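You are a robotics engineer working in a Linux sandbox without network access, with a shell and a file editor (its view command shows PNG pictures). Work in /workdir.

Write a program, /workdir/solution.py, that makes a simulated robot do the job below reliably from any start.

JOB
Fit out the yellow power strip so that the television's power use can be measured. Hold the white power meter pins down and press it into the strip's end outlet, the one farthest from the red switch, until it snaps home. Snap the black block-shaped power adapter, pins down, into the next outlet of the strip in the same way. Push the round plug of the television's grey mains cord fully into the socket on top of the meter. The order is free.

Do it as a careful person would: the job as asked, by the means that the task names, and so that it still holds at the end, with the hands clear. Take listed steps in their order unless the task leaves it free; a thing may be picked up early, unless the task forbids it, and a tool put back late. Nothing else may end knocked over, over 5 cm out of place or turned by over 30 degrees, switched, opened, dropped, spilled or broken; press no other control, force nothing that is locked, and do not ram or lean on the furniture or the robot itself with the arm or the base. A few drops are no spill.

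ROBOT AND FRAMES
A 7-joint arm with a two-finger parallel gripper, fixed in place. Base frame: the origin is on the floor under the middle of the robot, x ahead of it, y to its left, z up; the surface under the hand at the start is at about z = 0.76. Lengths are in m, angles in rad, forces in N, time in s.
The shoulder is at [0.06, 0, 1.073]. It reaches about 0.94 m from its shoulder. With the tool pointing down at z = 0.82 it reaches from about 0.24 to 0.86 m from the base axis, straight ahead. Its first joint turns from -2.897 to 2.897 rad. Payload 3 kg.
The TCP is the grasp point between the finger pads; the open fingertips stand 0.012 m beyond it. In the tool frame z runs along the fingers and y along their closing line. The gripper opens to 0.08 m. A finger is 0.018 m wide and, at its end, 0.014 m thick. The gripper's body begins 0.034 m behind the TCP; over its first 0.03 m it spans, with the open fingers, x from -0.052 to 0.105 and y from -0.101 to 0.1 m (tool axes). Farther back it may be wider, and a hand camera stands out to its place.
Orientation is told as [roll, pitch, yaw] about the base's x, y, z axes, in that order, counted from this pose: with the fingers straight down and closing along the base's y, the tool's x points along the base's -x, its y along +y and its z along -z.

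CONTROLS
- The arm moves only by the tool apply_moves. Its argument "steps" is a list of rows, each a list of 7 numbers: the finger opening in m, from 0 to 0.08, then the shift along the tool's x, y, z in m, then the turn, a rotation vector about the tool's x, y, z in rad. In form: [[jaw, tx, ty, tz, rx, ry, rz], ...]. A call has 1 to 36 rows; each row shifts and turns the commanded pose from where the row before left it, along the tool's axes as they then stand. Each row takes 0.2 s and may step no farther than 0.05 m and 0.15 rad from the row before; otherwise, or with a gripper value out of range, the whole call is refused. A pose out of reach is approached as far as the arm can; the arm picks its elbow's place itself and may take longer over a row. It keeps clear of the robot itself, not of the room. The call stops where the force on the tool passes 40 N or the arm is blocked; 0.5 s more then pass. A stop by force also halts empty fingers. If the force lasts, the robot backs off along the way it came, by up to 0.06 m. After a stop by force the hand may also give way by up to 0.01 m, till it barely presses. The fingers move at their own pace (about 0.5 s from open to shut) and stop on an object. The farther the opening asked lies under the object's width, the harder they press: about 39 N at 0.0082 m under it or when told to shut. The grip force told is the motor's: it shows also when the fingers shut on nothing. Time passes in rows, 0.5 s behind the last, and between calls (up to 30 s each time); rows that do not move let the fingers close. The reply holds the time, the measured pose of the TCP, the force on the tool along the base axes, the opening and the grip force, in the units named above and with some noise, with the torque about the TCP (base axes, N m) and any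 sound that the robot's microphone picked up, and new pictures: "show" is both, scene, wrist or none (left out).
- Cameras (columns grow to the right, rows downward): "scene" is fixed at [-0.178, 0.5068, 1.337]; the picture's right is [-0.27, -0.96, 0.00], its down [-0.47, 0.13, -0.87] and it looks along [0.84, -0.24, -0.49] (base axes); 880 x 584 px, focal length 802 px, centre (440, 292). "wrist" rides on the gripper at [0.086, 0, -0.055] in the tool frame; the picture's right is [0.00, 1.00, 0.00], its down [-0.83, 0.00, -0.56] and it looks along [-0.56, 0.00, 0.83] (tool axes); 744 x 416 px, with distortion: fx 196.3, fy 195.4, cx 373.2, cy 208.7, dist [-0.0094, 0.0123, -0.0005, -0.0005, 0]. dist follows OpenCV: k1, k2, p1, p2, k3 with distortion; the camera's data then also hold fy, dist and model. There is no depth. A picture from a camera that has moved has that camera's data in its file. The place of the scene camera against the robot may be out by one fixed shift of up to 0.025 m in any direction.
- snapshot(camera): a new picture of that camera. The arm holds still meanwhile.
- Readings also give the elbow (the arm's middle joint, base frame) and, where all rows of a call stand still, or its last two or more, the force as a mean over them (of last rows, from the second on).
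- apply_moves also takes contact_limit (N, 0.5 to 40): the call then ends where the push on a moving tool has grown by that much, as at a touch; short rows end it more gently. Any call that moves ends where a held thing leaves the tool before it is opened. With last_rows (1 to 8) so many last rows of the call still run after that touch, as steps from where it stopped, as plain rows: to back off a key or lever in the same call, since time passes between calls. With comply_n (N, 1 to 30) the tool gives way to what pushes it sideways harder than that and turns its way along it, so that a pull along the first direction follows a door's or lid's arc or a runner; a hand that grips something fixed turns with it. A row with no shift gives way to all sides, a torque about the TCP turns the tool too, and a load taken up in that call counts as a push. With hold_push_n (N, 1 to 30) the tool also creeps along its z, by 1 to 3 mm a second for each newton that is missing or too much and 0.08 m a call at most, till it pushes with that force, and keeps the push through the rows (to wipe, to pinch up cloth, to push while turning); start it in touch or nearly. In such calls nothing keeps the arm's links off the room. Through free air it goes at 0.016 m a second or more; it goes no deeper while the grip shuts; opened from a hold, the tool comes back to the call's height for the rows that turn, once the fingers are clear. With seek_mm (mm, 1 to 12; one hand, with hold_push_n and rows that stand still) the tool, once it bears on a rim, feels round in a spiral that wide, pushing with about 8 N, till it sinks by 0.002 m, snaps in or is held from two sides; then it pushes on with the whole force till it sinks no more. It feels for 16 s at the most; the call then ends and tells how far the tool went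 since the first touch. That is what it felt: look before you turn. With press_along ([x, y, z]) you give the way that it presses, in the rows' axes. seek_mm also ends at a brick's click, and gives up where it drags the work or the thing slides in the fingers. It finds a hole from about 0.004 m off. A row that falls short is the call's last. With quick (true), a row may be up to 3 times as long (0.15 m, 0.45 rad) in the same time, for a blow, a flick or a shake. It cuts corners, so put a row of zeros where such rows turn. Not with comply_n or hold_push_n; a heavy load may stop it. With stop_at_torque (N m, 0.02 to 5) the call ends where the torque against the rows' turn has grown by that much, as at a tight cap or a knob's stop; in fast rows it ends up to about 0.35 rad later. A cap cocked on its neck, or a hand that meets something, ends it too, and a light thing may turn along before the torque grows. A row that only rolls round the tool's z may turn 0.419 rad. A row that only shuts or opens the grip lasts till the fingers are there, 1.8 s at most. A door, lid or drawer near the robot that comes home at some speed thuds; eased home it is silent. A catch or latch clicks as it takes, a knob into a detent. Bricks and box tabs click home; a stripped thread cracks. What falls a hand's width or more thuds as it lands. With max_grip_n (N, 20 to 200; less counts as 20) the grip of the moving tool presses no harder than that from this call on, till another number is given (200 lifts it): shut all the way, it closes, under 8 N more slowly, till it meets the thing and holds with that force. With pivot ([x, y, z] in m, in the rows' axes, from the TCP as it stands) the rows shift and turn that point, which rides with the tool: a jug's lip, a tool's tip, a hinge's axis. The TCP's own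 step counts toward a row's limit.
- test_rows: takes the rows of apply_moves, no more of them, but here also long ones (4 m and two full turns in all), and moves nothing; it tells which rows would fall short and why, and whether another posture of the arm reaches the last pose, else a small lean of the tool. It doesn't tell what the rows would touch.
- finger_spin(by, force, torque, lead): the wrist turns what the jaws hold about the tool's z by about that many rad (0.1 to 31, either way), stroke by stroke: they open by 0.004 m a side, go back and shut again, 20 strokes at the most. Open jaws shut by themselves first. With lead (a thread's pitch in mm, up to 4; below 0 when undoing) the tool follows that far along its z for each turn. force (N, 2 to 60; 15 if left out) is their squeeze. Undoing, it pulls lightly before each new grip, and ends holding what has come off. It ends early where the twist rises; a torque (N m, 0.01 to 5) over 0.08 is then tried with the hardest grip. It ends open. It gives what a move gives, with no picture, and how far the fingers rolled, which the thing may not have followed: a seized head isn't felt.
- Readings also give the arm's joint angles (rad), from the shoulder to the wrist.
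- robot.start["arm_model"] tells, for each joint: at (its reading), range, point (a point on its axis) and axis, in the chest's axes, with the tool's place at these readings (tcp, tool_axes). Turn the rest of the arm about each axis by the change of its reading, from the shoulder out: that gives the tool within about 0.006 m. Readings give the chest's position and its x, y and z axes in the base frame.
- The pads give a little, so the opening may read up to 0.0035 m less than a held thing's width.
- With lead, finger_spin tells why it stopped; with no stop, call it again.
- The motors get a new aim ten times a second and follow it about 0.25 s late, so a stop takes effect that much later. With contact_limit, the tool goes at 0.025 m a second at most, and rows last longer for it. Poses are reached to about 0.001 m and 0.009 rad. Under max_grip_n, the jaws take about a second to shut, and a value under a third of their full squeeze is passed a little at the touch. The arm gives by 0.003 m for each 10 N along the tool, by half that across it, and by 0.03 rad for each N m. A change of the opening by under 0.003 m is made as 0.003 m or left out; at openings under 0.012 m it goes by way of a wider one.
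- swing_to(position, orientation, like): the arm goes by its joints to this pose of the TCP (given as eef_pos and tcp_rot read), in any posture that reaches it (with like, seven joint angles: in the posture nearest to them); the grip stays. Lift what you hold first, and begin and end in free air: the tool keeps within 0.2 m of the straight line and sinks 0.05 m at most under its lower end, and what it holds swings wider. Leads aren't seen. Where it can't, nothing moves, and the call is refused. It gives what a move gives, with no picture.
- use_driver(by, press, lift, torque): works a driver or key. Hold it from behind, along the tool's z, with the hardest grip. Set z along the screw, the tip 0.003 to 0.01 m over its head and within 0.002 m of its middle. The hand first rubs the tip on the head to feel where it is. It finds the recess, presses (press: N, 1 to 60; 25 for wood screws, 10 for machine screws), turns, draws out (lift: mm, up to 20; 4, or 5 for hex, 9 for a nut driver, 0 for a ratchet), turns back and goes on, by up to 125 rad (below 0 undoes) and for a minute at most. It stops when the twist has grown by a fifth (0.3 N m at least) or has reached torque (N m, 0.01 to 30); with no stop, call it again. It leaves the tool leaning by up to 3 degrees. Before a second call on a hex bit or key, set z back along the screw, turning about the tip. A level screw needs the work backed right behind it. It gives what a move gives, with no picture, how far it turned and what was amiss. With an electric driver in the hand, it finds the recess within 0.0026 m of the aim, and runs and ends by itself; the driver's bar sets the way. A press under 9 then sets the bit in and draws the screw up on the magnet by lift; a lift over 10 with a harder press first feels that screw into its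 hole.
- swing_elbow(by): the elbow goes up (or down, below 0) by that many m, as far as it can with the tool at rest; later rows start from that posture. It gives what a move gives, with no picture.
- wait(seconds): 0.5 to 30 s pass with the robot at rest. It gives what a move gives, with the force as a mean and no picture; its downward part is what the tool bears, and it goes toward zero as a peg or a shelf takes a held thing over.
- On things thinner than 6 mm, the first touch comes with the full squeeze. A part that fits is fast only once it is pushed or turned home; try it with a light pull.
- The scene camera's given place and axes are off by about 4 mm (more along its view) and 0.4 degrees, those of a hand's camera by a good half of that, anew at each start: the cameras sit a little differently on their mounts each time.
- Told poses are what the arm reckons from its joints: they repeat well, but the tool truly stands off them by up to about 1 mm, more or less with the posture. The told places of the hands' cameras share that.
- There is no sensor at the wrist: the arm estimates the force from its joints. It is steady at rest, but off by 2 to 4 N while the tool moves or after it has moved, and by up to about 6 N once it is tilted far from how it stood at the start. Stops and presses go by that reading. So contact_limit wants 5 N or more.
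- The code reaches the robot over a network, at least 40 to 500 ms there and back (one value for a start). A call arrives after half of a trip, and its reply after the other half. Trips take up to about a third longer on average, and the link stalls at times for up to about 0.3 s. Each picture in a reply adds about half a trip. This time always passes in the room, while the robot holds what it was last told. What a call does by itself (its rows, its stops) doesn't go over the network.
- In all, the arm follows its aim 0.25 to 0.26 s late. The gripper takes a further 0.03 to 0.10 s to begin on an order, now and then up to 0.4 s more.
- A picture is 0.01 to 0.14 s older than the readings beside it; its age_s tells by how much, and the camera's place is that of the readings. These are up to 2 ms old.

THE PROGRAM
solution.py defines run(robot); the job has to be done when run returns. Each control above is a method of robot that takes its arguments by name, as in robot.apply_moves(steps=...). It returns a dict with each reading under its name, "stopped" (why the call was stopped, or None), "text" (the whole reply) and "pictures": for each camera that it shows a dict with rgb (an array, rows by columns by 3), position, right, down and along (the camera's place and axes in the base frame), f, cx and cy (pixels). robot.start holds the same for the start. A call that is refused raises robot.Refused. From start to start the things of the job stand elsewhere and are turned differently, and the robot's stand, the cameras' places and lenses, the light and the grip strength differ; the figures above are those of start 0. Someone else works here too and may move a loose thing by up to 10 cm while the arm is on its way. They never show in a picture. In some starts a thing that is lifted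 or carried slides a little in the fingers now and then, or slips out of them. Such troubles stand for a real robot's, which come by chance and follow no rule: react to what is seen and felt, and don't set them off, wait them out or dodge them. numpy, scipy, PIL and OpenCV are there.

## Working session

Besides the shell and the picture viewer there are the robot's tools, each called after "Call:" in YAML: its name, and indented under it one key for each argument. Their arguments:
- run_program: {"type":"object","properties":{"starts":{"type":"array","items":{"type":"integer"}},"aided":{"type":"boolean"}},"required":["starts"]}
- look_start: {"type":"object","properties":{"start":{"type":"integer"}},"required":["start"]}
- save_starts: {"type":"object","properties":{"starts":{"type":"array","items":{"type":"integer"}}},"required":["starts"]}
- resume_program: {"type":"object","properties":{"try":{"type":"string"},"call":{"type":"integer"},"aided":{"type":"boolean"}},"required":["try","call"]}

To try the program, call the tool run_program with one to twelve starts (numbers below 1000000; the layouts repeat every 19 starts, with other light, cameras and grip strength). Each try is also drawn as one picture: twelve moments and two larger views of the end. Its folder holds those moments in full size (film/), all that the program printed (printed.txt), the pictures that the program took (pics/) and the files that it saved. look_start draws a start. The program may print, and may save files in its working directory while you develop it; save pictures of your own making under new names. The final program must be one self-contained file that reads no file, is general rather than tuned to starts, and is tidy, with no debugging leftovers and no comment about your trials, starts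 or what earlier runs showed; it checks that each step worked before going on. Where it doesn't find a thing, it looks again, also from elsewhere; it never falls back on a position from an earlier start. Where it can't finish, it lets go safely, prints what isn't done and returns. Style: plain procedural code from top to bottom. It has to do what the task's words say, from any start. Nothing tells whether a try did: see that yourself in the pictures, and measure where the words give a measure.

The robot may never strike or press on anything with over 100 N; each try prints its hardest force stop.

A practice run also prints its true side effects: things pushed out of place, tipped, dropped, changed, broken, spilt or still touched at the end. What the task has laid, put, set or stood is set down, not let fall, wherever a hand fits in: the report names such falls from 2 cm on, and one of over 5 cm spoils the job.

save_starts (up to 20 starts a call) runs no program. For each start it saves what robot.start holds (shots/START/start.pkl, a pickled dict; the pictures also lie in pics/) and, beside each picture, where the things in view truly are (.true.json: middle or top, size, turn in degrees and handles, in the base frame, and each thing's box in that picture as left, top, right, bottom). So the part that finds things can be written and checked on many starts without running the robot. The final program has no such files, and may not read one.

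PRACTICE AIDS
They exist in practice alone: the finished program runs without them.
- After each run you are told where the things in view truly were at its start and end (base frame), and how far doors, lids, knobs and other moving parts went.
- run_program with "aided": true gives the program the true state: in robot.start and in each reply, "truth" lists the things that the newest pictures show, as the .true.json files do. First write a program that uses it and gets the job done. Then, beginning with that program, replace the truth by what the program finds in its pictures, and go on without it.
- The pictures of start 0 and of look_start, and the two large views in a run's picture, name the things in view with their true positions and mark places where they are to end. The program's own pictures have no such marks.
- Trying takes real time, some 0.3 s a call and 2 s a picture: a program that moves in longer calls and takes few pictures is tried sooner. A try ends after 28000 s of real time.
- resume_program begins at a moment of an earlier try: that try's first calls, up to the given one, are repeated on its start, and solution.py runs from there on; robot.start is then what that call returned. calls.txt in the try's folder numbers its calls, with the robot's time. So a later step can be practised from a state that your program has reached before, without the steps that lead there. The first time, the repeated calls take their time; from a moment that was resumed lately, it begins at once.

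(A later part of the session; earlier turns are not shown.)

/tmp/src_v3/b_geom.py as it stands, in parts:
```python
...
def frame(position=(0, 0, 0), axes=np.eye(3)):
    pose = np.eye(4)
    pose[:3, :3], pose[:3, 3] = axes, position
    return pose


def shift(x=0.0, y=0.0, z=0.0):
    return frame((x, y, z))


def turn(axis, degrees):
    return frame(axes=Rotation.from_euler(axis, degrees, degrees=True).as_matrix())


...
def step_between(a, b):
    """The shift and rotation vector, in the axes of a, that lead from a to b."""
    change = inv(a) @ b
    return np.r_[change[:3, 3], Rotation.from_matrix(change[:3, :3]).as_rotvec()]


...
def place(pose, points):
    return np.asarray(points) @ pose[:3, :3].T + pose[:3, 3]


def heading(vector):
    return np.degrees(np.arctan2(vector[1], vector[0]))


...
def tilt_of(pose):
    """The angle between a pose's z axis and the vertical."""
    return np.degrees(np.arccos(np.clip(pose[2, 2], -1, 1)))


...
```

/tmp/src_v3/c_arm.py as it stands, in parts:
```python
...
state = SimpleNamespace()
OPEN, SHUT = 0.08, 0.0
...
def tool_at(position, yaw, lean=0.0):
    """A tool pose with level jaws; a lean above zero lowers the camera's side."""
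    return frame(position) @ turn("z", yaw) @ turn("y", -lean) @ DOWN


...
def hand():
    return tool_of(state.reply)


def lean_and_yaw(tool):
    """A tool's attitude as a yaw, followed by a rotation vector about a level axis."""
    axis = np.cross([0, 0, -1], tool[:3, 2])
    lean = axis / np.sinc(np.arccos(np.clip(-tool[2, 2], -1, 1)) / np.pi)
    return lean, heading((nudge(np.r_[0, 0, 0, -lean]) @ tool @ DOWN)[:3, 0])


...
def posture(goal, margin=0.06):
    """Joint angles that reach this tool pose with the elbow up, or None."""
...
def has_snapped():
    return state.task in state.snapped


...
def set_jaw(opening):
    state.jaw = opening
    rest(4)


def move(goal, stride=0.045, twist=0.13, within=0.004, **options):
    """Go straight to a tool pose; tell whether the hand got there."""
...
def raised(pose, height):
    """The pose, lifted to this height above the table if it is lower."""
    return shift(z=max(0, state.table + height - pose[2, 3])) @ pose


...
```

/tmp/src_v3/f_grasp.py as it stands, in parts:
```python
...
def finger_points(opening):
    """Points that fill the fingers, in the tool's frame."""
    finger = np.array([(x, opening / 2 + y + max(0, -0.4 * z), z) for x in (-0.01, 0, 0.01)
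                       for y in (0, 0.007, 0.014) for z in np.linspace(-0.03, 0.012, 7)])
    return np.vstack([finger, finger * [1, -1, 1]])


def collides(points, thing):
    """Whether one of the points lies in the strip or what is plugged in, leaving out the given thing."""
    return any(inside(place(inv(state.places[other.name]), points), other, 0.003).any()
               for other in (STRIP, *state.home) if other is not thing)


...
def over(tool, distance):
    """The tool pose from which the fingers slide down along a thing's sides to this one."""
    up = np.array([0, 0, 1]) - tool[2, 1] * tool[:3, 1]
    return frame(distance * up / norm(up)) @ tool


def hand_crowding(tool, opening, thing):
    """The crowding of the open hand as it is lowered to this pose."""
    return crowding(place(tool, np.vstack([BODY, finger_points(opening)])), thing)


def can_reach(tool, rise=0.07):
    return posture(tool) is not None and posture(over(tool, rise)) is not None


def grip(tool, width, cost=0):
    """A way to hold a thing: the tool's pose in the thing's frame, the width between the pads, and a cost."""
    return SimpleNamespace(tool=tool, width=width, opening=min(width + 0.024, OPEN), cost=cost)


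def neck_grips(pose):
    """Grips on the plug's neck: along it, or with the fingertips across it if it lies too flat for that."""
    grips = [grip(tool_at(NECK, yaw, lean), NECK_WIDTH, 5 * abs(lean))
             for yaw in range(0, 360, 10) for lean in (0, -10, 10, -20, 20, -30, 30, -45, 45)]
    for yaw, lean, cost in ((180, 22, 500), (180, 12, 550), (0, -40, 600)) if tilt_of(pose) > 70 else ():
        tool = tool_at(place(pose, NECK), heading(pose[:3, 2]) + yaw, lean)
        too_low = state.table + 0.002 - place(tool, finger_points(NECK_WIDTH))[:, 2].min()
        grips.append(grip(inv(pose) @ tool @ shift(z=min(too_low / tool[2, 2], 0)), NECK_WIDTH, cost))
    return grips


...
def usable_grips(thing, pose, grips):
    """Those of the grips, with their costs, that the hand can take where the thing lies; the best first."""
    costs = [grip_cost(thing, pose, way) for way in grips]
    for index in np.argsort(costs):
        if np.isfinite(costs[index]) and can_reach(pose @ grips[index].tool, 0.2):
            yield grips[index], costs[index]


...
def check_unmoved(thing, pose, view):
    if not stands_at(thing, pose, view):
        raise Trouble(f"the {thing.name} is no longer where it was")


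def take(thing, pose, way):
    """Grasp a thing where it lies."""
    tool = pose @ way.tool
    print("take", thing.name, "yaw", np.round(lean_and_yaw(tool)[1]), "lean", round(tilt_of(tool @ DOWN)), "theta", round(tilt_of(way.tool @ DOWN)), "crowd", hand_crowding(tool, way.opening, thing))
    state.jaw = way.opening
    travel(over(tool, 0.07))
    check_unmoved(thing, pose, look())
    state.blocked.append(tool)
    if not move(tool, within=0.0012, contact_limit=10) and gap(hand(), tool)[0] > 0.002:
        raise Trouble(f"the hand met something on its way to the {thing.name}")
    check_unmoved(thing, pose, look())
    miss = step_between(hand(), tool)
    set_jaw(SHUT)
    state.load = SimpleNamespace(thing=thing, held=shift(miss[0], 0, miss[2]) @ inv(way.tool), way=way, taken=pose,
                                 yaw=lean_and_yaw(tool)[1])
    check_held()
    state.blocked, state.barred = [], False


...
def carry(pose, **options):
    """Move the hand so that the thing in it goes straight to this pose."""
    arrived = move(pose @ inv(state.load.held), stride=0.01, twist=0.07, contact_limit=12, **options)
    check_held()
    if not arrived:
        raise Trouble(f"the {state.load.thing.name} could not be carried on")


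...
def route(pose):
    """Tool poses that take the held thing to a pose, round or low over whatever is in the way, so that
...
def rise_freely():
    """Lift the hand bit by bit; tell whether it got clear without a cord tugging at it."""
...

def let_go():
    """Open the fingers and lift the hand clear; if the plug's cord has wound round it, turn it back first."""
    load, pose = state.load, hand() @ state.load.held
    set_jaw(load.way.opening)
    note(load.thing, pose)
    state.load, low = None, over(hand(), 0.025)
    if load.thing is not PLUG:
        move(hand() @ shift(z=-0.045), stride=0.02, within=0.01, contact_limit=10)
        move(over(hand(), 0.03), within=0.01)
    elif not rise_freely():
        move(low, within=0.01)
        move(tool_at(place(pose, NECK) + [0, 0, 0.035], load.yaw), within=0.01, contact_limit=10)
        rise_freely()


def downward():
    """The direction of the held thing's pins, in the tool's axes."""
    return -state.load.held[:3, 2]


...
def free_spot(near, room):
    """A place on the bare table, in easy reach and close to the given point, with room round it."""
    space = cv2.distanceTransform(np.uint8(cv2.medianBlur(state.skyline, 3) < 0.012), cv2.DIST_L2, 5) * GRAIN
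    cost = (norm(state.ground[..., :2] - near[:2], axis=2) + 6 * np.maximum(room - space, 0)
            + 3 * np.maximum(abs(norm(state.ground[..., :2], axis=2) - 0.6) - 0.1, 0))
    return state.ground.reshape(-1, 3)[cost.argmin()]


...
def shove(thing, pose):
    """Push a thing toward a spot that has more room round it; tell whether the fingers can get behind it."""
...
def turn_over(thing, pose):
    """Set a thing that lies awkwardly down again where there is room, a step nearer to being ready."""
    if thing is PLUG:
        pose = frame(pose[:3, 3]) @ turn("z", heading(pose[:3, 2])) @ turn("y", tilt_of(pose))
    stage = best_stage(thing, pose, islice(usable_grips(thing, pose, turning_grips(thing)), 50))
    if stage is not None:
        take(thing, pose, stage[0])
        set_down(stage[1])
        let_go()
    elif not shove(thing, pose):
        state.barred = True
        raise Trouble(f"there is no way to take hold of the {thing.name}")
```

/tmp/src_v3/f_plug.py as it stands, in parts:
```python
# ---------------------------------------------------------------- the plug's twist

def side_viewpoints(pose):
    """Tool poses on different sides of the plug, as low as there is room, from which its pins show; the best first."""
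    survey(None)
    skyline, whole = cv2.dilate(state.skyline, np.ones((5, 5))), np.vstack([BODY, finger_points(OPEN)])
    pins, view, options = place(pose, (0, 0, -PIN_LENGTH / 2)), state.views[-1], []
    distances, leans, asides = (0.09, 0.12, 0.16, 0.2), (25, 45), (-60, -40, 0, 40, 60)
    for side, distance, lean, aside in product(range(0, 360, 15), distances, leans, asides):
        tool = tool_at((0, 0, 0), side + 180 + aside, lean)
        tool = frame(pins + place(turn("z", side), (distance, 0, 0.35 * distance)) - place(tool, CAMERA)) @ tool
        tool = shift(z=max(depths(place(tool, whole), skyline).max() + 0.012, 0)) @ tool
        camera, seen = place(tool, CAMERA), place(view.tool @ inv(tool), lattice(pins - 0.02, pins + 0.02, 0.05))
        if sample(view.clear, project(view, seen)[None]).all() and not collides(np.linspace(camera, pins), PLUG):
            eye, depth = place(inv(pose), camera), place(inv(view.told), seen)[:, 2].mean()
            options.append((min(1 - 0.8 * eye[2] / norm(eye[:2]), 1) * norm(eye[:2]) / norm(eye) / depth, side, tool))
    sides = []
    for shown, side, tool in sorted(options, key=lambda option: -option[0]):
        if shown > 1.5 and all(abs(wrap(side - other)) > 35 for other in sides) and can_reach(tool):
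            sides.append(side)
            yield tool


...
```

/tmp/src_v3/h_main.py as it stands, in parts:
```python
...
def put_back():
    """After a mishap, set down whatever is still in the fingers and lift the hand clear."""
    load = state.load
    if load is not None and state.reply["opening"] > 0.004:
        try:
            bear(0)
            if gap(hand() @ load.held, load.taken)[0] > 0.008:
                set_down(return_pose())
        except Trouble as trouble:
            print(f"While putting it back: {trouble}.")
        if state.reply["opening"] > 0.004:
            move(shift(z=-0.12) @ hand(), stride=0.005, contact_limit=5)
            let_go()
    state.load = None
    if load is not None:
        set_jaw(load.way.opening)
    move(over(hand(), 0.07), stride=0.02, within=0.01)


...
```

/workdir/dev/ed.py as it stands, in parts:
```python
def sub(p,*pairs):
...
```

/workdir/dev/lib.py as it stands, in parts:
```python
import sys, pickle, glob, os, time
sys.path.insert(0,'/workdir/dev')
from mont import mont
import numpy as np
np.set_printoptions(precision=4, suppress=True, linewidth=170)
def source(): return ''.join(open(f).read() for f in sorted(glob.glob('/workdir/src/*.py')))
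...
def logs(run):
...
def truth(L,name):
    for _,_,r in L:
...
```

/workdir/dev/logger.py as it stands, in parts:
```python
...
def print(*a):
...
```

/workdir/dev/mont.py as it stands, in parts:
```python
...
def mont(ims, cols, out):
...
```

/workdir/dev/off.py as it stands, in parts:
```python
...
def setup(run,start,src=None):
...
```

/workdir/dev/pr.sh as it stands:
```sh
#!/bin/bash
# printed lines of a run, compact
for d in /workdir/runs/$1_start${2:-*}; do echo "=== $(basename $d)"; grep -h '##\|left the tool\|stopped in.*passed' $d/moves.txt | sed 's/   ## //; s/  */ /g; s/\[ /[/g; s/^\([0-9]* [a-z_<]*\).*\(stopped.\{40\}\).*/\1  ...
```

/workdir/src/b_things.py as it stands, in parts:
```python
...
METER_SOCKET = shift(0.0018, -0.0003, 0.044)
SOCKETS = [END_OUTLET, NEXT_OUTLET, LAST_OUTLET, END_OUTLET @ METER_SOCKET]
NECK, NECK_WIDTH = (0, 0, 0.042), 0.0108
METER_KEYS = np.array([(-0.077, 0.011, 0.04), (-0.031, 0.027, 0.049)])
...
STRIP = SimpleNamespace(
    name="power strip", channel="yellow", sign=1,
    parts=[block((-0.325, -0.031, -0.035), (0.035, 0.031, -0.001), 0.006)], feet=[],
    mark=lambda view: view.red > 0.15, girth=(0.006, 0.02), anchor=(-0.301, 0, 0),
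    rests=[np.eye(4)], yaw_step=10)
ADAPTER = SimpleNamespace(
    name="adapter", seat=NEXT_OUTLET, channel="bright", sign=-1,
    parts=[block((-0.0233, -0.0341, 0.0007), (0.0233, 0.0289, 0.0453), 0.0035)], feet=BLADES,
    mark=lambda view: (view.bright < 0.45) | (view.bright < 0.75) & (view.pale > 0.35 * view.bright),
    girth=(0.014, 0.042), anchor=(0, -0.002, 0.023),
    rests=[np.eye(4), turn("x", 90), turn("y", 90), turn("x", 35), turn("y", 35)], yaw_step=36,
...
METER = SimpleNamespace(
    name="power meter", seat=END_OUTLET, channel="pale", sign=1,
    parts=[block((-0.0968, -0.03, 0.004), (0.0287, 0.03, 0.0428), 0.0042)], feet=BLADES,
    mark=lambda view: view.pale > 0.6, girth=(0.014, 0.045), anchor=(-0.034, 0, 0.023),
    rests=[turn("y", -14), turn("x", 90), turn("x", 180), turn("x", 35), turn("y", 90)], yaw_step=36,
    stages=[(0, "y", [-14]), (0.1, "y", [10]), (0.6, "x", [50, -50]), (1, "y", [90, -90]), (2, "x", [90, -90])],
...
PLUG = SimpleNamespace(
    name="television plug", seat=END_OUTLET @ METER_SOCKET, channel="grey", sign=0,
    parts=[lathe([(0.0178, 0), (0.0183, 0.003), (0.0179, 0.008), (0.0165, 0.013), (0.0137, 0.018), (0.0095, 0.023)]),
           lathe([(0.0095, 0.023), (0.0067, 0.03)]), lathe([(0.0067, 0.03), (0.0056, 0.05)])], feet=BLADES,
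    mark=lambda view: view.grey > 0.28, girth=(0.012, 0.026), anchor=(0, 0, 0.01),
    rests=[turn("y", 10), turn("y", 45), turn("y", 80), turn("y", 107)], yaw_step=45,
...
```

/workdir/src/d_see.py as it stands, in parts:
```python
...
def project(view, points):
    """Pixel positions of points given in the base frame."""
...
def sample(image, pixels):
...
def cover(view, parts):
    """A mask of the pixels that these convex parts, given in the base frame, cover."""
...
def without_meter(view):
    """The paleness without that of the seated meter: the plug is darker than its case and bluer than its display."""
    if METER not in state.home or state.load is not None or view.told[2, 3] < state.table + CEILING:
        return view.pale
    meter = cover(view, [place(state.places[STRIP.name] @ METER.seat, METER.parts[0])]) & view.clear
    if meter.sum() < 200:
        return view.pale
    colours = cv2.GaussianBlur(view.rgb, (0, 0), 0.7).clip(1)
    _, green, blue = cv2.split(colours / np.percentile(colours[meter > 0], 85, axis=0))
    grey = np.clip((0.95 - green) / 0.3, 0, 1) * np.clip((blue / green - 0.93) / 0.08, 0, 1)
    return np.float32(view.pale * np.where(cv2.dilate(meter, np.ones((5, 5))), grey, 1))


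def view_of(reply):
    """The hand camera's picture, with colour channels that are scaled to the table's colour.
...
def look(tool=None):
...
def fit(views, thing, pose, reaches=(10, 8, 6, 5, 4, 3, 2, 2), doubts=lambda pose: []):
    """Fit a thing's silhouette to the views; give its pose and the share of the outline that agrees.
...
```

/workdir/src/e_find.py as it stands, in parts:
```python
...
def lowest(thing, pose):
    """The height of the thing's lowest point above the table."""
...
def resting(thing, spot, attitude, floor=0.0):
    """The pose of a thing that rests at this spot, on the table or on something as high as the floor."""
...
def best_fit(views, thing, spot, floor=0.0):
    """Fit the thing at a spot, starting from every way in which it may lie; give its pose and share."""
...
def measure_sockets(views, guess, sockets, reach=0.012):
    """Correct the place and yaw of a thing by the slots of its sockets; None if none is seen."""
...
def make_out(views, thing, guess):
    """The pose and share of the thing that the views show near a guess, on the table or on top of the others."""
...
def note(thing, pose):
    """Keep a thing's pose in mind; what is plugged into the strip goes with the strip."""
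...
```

```bash
cd /workdir/dev && python3 - <<'E'
from ed import sub
sub('f_grasp.py',(('def let_go():','def downward():'),'''def shed_cord():
    """Turn the open hand to and fro just over the plug, so that its cord slides off if it lies over a finger."""
    move(raised(over(hand(), 0.045), 0.11), stride=0.02, within=0.01)
    middle, yaw, state.jaw = hand()[:3, 3], lean_and_yaw(hand())[1], OPEN
    for tool in (tool_at(middle, yaw + angle) for angle in (0, 70, 0, -70, 0)):
        if posture(tool) is not None:
            move(tool, within=0.01, contact_limit=10)


def let_go():
    """Open the fingers and lift the hand clear; if the plug's cord has wound round it, turn it back first."""
    load, pose = state.load, hand() @ state.load.held
    loose_plug = load.thing is PLUG and not has_snapped()
    roomy = loose_plug and not collides(place(hand(), finger_points(OPEN)), PLUG)
    set_jaw(OPEN if roomy else load.way.opening)
    note(load.thing, pose)
    state.load, low = None, over(hand(), 0.025)
    if loose_plug:
        shed_cord()
    if load.thing is not PLUG:
        move(hand() @ shift(z=-0.045), stride=0.02, within=0.01, contact_limit=10)
        move(over(hand(), 0.03), within=0.01)
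    elif not rise_freely():
        move(low, within=0.01)
        move(tool_at(place(pose, NECK) + [0, 0, 0.035], load.yaw), within=0.01, contact_limit=10)
        rise_freely()


'''))
sub('h_main.py',('''            move(shift(z=-0.12) @ hand(), stride=0.005, contact_limit=5)
            let_go()
    state.load = None
    if load is not None:
        set_jaw(load.way.opening)
    move(over(hand(), 0.07), stride=0.02, within=0.01)
''','''            move(shift(z=-0.12) @ hand(), stride=0.005, contact_limit=5)
    if load is None:
        move(over(hand(), 0.07), stride=0.02, within=0.01)
    else:
        let_go()
'''))
E
cat > u7.py <<'E'
from off import *
G,view,ids,strip,S=setup(65,2036); globals().update(G)
state.home=[ADAPTER,METER]; note(STRIP,strip); st=vars(state).copy()
E=pickle.load(open('/tmp/seated.pkl','rb'))
def variant(boost,hue,lo=0.75):
    def f(view):
        meter = cover(view, [place(state.places[STRIP.name] @ METER.seat, METER.parts[0])]) & view.clear
        colours = cv2.GaussianBlur(view.rgb, (0, 0), 0.7).clip(1)
        _, green, blue = cv2.split(colours / np.percentile(colours[meter > 0], 85, axis=0))
        g=(1+boost*np.clip((green-lo)/(1-lo),0,1))*(np.clip((blue / green - 0.91) / 0.08, 0, 1) if hue else 1)
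        return np.float32(view.pale * np.where(cv2.dilate(meter, np.ones((5, 5))), g, 1))
    return f
for args in ((0,0),(0.5,0),(1,0),(0.5,1),(1,1),(1,1,.65)):
    G['without_meter']=variant(*args); vars(state).update(st); state.places={STRIP.name:strip}
    V=[view(i) for i in (303,307,312,316)]; row=[args]
    for views in (V[:3],V[1:]):
        p,s=best_fit(views,PLUG,np.array([0.588,0.4975,0.8647]),0.079); row+=[round(s,2),np.round(place(p,(0,0,.017)),3),round(tilt_of(p)),round(heading(p[:3,2]))]
    A=[];B=[];Z=[]
    for e in E[::2]:
        state.table=.7605; state.mount=e['mount']; T=e['T']; sock=shift(T['centre'][0],T['centre'][1],0.8395)@turn('z',T['yaw']); state.places={STRIP.name:sock@inv(METER_SOCKET)}
        p,s=fit([view_of(r) for r in e['seated']],PLUG,sock); A.append(s); Z.append(step_between(sock,p)[2]*1e3)
        T=e['TB']; sock=shift(T['centre'][0],T['centre'][1],0.8395)@turn('z',T['yaw']); state.places={STRIP.name:sock@inv(METER_SOCKET)}
        V=[view_of(r) for r in e['bare'][1:4]]; B.append((fit(V,PLUG,sock)[1],best_fit(V,PLUG,place(sock,(-.04,0,.025)),0.079)[1]))
    print(*row,'| seated',np.round([np.min(A),np.mean(A),np.mean(Z),np.std(Z)],2),'bare',np.round(np.max(B,0),2))
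E
python3 u7.py
```

```text
(0, 0) 0.31 [0.58  0.498 0.864] 72 167 0.43 [0.598 0.495 0.85 ] 140 -6 | seated [0.71 0.81 0.22 0.56] bare [0.28 0.27]
(0.5, 0) 0.38 [0.581 0.498 0.867] 52 169 0.45 [0.586 0.494 0.87 ] 25 -157 | seated [0.65 0.79 0.35 0.58] bare [0.28 0.36]
(1, 0) 0.4 [0.581 0.498 0.867] 52 169 0.46 [0.6   0.499 0.855] 116 14 | seated [0.59 0.75 0.37 0.64] bare [0.27 0.38]
(0.5, 1) 0.51 [0.58  0.499 0.86 ] 85 164 0.48 [0.6   0.499 0.855] 116 12 | seated [0.64 0.79 0.34 0.58] bare [0.26 0.41]
(1, 1) 0.41 [0.58  0.497 0.862] 72 179 0.49 [0.601 0.496 0.854] 117 0 | seated [0.55 0.74 0.4  0.7 ] bare [0.29 0.42]
(1, 1, 0.65) 0.47 [0.581 0.498 0.866] 53 168 0.51 [0.601 0.499 0.854] 116 13 | seated [ 0.73  0.79 -0.01  0.54] bare [0.27 0.45]
```

```bash
cd /workdir/dev && python3 - <<'E'
s=open('u7.py').read()
s=s.replace("def variant(boost,hue,lo=0.75):","def variant(h0,hw,g0=0.95,gw=0.3,bl=0.7):")
s=s.replace("(0, 0), 0.7).clip(1)","(0, 0), bl).clip(1)")
s=s.replace("g=(1+boost*np.clip((green-lo)/(1-lo),0,1))*(np.clip((blue / green - 0.91) / 0.08, 0, 1) if hue else 1)","g=np.clip((g0-green)/gw,0,1)*np.clip((blue / green - h0) / hw, 0, 1)")
s=s.replace("((0,0),(0.5,0),(1,0),(0.5,1),(1,1),(1,1,.65))","((.93,.08),(.96,.08),(.98,.06),(.93,.08,.85,.25),(.96,.08,.85,.25),(.96,.08,1.0,.45),(.96,.1,.9,.35,1.0))")
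open('u8.py','w').write(s)
E
python3 u8.py
```

```text
(0.93, 0.08) 0.69 [0.58  0.499 0.86 ] 83 165 0.69 [0.58  0.499 0.86 ] 85 165 | seated [0.56 0.61 0.15 0.6 ] bare [0.21 0.45]
(0.96, 0.08) 0.71 [0.58  0.499 0.859] 84 165 0.75 [0.58  0.499 0.859] 85 165 | seated [ 0.7   0.74 -0.26  0.57] bare [0.22 0.4 ]
(0.98, 0.06) 0.66 [0.581 0.499 0.859] 84 166 0.77 [0.581 0.499 0.859] 86 165 | seated [ 0.74  0.79 -0.36  0.59] bare [0.2 0.4]
(0.93, 0.08, 0.85, 0.25) 0.75 [0.58  0.499 0.859] 82 165 0.74 [0.58  0.499 0.86 ] 84 164 | seated [ 0.73  0.78 -0.98  0.59] bare [0.19 0.37]
(0.96, 0.08, 0.85, 0.25) 0.72 [0.581 0.5   0.859] 83 165 0.79 [0.58  0.499 0.859] 86 164 | seated [ 0.79  0.83 -1.04  0.56] bare [0.18 0.4 ]
(0.96, 0.08, 1.0, 0.45) 0.72 [0.581 0.499 0.859] 84 165 0.8 [0.581 0.499 0.859] 86 165 | seated [ 0.75  0.81 -0.28  0.54] bare [0.22 0.45]
(0.96, 0.1, 0.9, 0.35, 1.0) 0.68 [0.581 0.5   0.859] 84 166 0.75 [0.58  0.499 0.859] 86 165 | seated [ 0.83  0.86 -0.89  0.57] bare [0.23 0.38]
```

```bash
cd /workdir/dev && python3 - <<'E'
from ed import sub
sub('d_see.py',('np.clip((0.95 - green) / 0.3, 0, 1) * np.clip((blue / green - 0.93) / 0.08, 0, 1)','np.clip((1 - green) / 0.45, 0, 1) * np.clip((blue / green - 0.96) / 0.08, 0, 1)'))
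sub('f_plug.py',('''# ---------------------------------------------------------------- the plug's twist
''','''# ---------------------------------------------------------------- the plug's cord and twist

def trace_cord(pose):
    """Poses along the first stretch of the plug's cord, each with its z axis along the cord."""
    depths = [cv2.distanceTransform(np.uint8(view.grey > 0.25), cv2.DIST_L2, 3) for view in state.views]
    bends = [turn("z", side) @ turn("y", angle) @ shift(z=0.01) for side in range(0, 360, 30) for angle in (5, 15, 30)]
    paths = [(0, [pose @ shift(z=0.05)])]
    for _ in range(16):
        longer = [(cost + tilt_of(bend) / 300, path + [path[-1] @ bend]) for cost, path in paths for bend in bends]
        points, misses = np.array([[path[-1][:3, 3] for _, path in longer]]), 0
        for view, depth in zip(state.views, depths):
            pixels, radius = project(view, points), view.lens[0, 0] * CORD_WIDTH / 2 / norm(points - view.told[:3, 3], axis=2)
            misses += sample(view.clear, pixels) * np.maximum(1 - sample(depth, pixels) / radius, 0)
        longer = [(cost + miss, path) for (cost, path), miss in zip(longer, misses[0])]
        paths = sorted(longer, key=lambda entry: entry[0])[:30]
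        print("trace", round(paths[0][0], 1), np.round(paths[0][1][-1][:3, 3], 3))
    return paths[0][1]

'''))
sub('b_things.py',('NECK, NECK_WIDTH = (0, 0, 0.042), 0.0108','NECK, NECK_WIDTH, CORD_WIDTH = (0, 0, 0.042), 0.0108, 0.007'))
E
cat > u9.py <<'E'
from off import *
G,view,ids,strip,S=setup(65,2033); globals().update(G)
state.home=[ADAPTER,METER]; note(STRIP,strip)
I=[i for i in ids if 599<=i<=639]; print(I)
V=[view(i) for i in I]; state.views.extend(V)
strip=measure_sockets(V[:5],strip,SOCKETS,0.016); note(STRIP,strip)
p,s=make_out(V[5:8],PLUG,shift(.57,.44,.78)); print(round(s,2),np.round(place(p,(0,0,.017)),3),round(tilt_of(p)),round(heading(p[:3,2])))
t=time.time(); C=trace_cord(p); print(time.time()-t)
ims=[]
for v in V[1:]:
    b=np.clip(v.rgb[...,::-1]*1.3,0,255).astype(np.uint8).copy()
    for q in project(v,[c[:3,3] for c in C]).round().astype(int): cv2.circle(b,tuple(map(int,q)),1,(0,0,255),-1)
    c=project(v,C[4][:3,3]).astype(int); x0,y0=np.clip(c[0]-90,0,564),np.clip(c[1]-90,0,236)
    ims+=[cv2.resize(b[y0:y0+180,x0:x0+180],(250,250),interpolation=cv2.INTER_CUBIC)]
mont(ims,5,'/workdir/v/a.png')
E
python3 u9.py
```

```text
[599, 603, 607, 611, 615, 619, 623, 627, 631, 633, 635, 639]
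0.73 [0.57  0.441 0.783] 74 -43
trace 0.2 [0.598 0.411 0.794]
trace 0.3 [0.601 0.402 0.793]
trace 0.4 [0.602 0.392 0.79 ]
trace 0.5 [0.596 0.382 0.789]
trace 0.5 [0.591 0.375 0.785]
trace 0.6 [0.582 0.37  0.782]
trace 0.7 [0.572 0.369 0.782]
trace 0.7 [0.563 0.367 0.779]
trace 0.8 [0.553 0.371 0.777]
trace 0.9 [0.546 0.378 0.777]
trace 0.9 [0.539 0.385 0.774]
trace 1.0 [0.535 0.394 0.771]
trace 1.2 [0.536 0.403 0.77 ]
trace 1.3 [0.537 0.413 0.767]
trace 1.3 [0.542 0.421 0.765]
trace 1.4 [0.549 0.429 0.766]
0.1306455135345459
```

View /workdir/v/a.png

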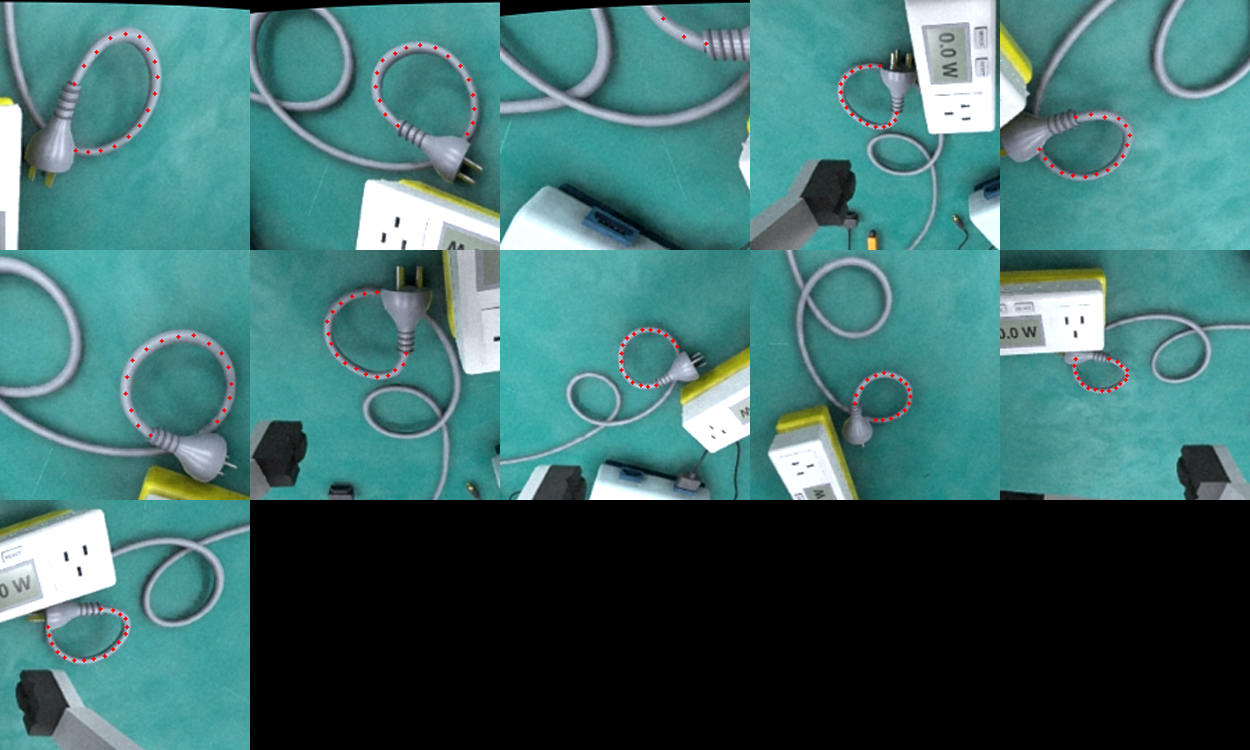

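```bash
cd /workdir/dev && python3 - <<'E'
from ed import sub
sub('f_plug.py',(('def trace_cord(pose):','def side_viewpoints'),'''def trace_cord(pose):
    """Poses along the first stretch of the plug's cord, each with its z axis along the cord."""
    insets = [cv2.distanceTransform(np.uint8(view.grey > 0.25), cv2.DIST_L2, 3) for view in state.views]
    bends = [turn("z", side) @ turn("y", angle) @ shift(z=0.01) for side in range(0, 360, 30) for angle in (5, 15, 30)]
    paths = [(0, [pose @ shift(z=0.05)])]
    for _ in range(16):
        paths = [(cost + tilt_of(bend) / 300, path + [path[-1] @ bend]) for cost, path in paths for bend in bends]
        ends, misses = np.array([[path[-1][:3, 3] for _, path in paths]]), 0
        for view, inset in zip(state.views, insets):
            pixels, radius = project(view, ends), view.lens[0, 0] * CORD_WIDTH / 2 / norm(ends - view.told[:3, 3], axis=2)
            misses += sample(view.clear, pixels) * np.maximum(1 - sample(inset, pixels) / radius, 0)
        paths = [(cost + miss, path) for (cost, path), miss in zip(paths, misses[0])]
        paths = sorted(paths, key=lambda entry: entry[0])[:30]
    print("trace", round(paths[0][0], 1), np.round(paths[0][1][-1][:3, 3], 3))
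    return paths[0][1]


def draw_out(pose):
    """Take the plug by its cord and draw it to a spot with more room; tell whether the cord offers a hold."""
    goal = resting(PLUG, free_spot(place(pose, PLUG.anchor), PLUG.room), frame(axes=pose[:3, :3]))
    grips = [grip(inv(pose) @ tool_at(raised(link, 0.017)[:3, 3], heading(link[:3, 2]) + yaw + skew, lean), CORD_WIDTH,
                  20 * index + abs(skew)) for index, link in enumerate(trace_cord(pose))
             for yaw, skew, lean in product((0, 180), (0, -20, 20), (0, -20, 20))]
    for way, _ in usable_grips(PLUG, pose, grips):
        tool = raised(goal @ way.tool, 0.02)
        if can_reach(tool) and np.isfinite(hand_crowding(tool, way.opening, PLUG)):
            print("draw out", way.cost, np.round((pose @ way.tool)[:3, 3], 3), np.round(tool[:3, 3], 3))
            take(PLUG, pose, way)
            for stop in [*route(tool @ state.load.held)[0][::3], tool]:
                carry(stop @ state.load.held)
            let_go()
            return True
    return False


'''))
sub('b_things.py',('0.0108, 0.007','0.0108, 0.0068'))
sub('f_grasp.py',('    elif not shove(thing, pose):','    elif not (thing is PLUG and draw_out(pose) or shove(thing, pose)):'),
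('''    check_unmoved(thing, pose, look())
    state.blocked.append(tool)
''','''    state.blocked.append(tool)
    check_unmoved(thing, pose, look())
'''),
('''        too_low = state.table + 0.002 - place(tool, finger_points(NECK_WIDTH))[:, 2].min()
''','''        floor = state.table + (0.002 if lowest(PLUG, pose) < 0.02 else lowest(PLUG, pose) + 0.006)
        too_low = floor - place(tool, finger_points(NECK_WIDTH))[:, 2].min()
'''))
E
./build.sh dev/res_2033.py
```

```text
(no output)
```

Call:
resume_program:
  try: "065_start2033"
  call: 485
  aided: true

```text
start 2033: the program ran to its end; ended at 1480 s after 330 calls; force stops 0; side effects: none; picture: runs/069_start2033/film.png
truly, at the start (base frame, m): second board outlet middle [0.493, 0.57, 0.794], turned -33.0 degrees; right board outlet middle [0.6, 0.5, 0.794], turned -33.0 degrees; television plug middle [0.626, 0.359, 0.783], turned 152.0 degrees; meter outlet middle [0.427, 0.336, 0.82], turned -52.0 degrees; meter mode key middle [0.402, 0.4, 0.804], slid to -0.0 (shut 0.0, open 0.001); meter reset key middle [0.416, 0.381, 0.81], slid to -0.0 (shut 0.0, open 0.001); power adapter middle [0.379, 0.506, 0.791], turned -45.0 degrees; power meter middle [0.409, 0.359, 0.782], turned -52.0 degrees; power board switch middle [0.348, 0.664, 0.796], turned to 12.0 degrees (shut -12.0, open 12.0); power board middle [0.479, 0.579, 0.777], turned -33.0 degrees
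truly, at the end (base frame, m): television plug middle [0.443, 0.414, 0.778], turned -119.0 degrees; meter outlet middle [0.599, 0.496, 0.838], turned -32.0 degrees; power adapter middle [0.488, 0.565, 0.811], turned -34.0 degrees; power meter middle [0.568, 0.515, 0.809], turned -32.0 degrees; meter mode key middle [0.553, 0.548, 0.84], slid to -0.0 (shut 0.0, open 0.001); meter reset key middle [0.573, 0.535, 0.84], slid to -0.0 (shut 0.0, open 0.001); power board middle [0.476, 0.578, 0.777], turned -34.0 degrees; power board switch middle [0.346, 0.663, 0.796], turned to 12.0 degrees (shut -12.0, open 12.0); gamepad plug middle [0.756, 0.521, 0.791], turned -91.0 degrees; gamepad cord middle [0.772, 0.595, 0.767]; light pen plug middle [0.732, 0.168, 0.767], turned 45.0 degrees; coiled av lead middle [0.444, 0.808, 0.806], turned -53.0 degrees; television mains cord middle [0.803, 0.239, 0.774]; phono plug middle [0.718, 0.736, 0.765], turned -36.0 degrees
truly, parts that move: meter mode key slides from 0 (shut) to 1 (open) mm: -0 at the start, -0 to -0 on the way, -0 at the end; meter reset key slides from 0 (shut) to 1 (open) mm: -0 at the start, -0 to -0 on the way, -0 at the end; power board switch turns from -12 (shut) to 12 (open) degrees: 12 at the start, 12 to 12 on the way, 12 at the end; console power switch slides from 0 (shut) to 12 (open) mm: 12 at the start, 12 to 12 on the way, 12 at the end; console reset button slides from 0 (shut) to 3 (open) mm: -0 at the start, -0 to -0 on the way, -0 at the end; universal remote mute key slides from 0 (shut) to 1 (open) mm: -0 at the start, -0 to -0 on the way, -0 at the end
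CRASH steps=rows, **options)
                  ~~~~~~~~~~~~~~~~~~~~~~~^^^^^^^^^^^^^^^^^^^^^^^
  File "solution.py", line 1717, in call
    if len(s.log)>globals().get("_CAP",1100): raise SystemError('dev cap')
                                              ^^^^^^^^^^^^^^^^^^^^^^^^^^^^
SystemError: dev cap
```

```bash
cd /workdir; dev/pr.sh 069 2033 'transport\|unmoved\|depth\|signs\|in socket\|still\|rise\|socket ' | cut -c1-140; cd dev; python3 - <<'E'
from lib import *
L=logs(69)[2033]
print([ (i,w.split('<')[1]) for i,(w,k,r) in enumerate(L) if 'wrist' in r.get('pictures',{}) and ('take' in w or 'transport' in w)])
E
```

```text
=== 069_start2033
STRIP (array([0.598, 0.497]), np.float64(-33.3))
inspect television plug 0.23 [0.595 0.499 0.877] 4 0.092
inspect television plug 0.4 [0.571 0.505 0.802] 26 0.014
inspect television plug 0.72 [0.565 0.446 0.781] 74 0.002
trace 1.2 [0.551 0.43 0.768]
draw out 0 [0.593 0.419 0.792] [0.441 0.401 0.79 ]
take television plug yaw 137.0 lean 20 theta 54 crowd 1
inspect television plug 0.78 [0.423 0.426 0.778] 86 0.0
twist 2 0.67 11.27 2.89 yaw -130
 truth plug: dyaw 1 tilt 85/86 d [-0. 1. 0.]
take television plug yaw -41.0 lean 41 theta 45 crowd 1
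stand 230.07048155991558 [0.356 0.428 0.76 ] (array([0.7118, 0.3319, 0. ]), np.float64(115.00000000000003)) 0.0
Starting afresh: the television plug is not between the fingers.
inspect television plug 0.43 [0.517 0.516 0.819] 52 0.037
inspect television plug 0.75 [0.436 0.417 0.777] 95 -0.0
inspect television plug 0.78 [0.436 0.418 0.778] 96 0.001
twist 2 0.67 11.63 3.36 yaw -119
 truth plug: dyaw 0 tilt 94/95 d [-1. 1. -1.]
take television plug yaw 154.0 lean 22 theta 73 crowd 4
Starting afresh: the hand met something on its way to the television plug.
inspect television plug 0.81 [0.436 0.418 0.778] 96 0.001
twist 2 0.67 11.01 3.51 yaw -119
 truth plug: dyaw -0 tilt 94/95 d [-0. 1. -1.]
take television plug yaw 153.0 lean 22 theta 73 crowd 3
Starting afresh: the hand met something on its way to the television plug.
Traceback (most recent call last):
[(67, 'take'), (69, 'take'), (147, 'take'), (149, 'take'), (245, 'take'), (301, 'take')]
```

```bash
cd /workdir && ls dev src && wc -l src/* && cat dev/seg.sh dev/final.sh dev/build.sh
```

```text
dev:
base0.py
build.sh
cam0.py
d1.py
d2.py
d3.py
d4.py
d5.py
d6.py
d7.py
d8.py
d9.py
e1.py
e2.py
e3.py
e4.py
e5.py
e6.py
e7.py
e8.py
ed.py
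ends.py
final.sh
kin0.py
lib.py
logger.py
mkres.py
mont.py
mv.sh
off.py
pp.py
pr.sh
q.sh
r.sh
replay.py
res.py
res2.py
res3.py
res_2033.py
res_2036.py
s.sh
seg.sh
shed.py
t1.py
t10.py
t11.py
t12.py
t13.py
t14.py
t15.py
t16.py
t2.py
t20.py
t21.py
t22.py
t23.py
t24.py
t25.py
t26.py
t27.py
t28.py
t29.py
t3.py
t30.py
t31.py
t32.py
t33.py
t34.py
t35.py
t36.py
t37.py
t38.py
t39.py
t4.py
t40.py
t41.py
t42.py
t43.py
t44.py
t45.py
t46.py
t47.py
t5.py
t50.py
t51.py
t52.py
t53.py
t54.py
t55.py
t56.py
t57.py
t58.py
t59.py
t6.py
t60.py
t61.py
t62.py
t63.py
t64.py
t65.py
t66.py
t67.py
t68.py
t69.py
t7.py
t70.py
t71.py
t72.py
t73.py
t74.py
t75.py
t76.py
t8.py
t9.py
topple.py
u1.py
u2.py
u3.py
u4.py
u5.py
u6.py
u7.py
u8.py
u9.py
wr.py

src:
a_head.py
b_geom.py
b_things.py
c_arm.py
d_see.py
e_find.py
f_grasp.py
f_plug.py
g_insert.py
h_main.py
   18 src/a_head.py
   76 src/b_geom.py
   67 src/b_things.py
  166 src/c_arm.py
  229 src/d_see.py
  246 src/e_find.py
  506 src/f_grasp.py
  142 src/f_plug.py
  113 src/g_insert.py
  135 src/h_main.py
 1698 total
#!/bin/bash
# seg.sh run start from to
awk -v a=$3 -v b=$4 '/^[0-9]/{c=$1} c>=a && c<=b' /workdir/runs/$1_start$2/moves.txt | sed 's/ q\[[^]]*\]//; s/<advance<plug_in//; s/contact_limit/cl/' | grep -v '^[0-9]* look<' | cut -c1-${5:-165}
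#!/bin/bash
cd /workdir; cat src/*.py | grep -v '^ *print("[a-z]' > ${1:-solution.py}; python3 -c "exec(open('${1:-solution.py}').read())"
#!/bin/bash
cd /workdir; cat src/*.py $1 dev/logger.py > solution.py; python3 -c "exec(open('solution.py').read())"
```

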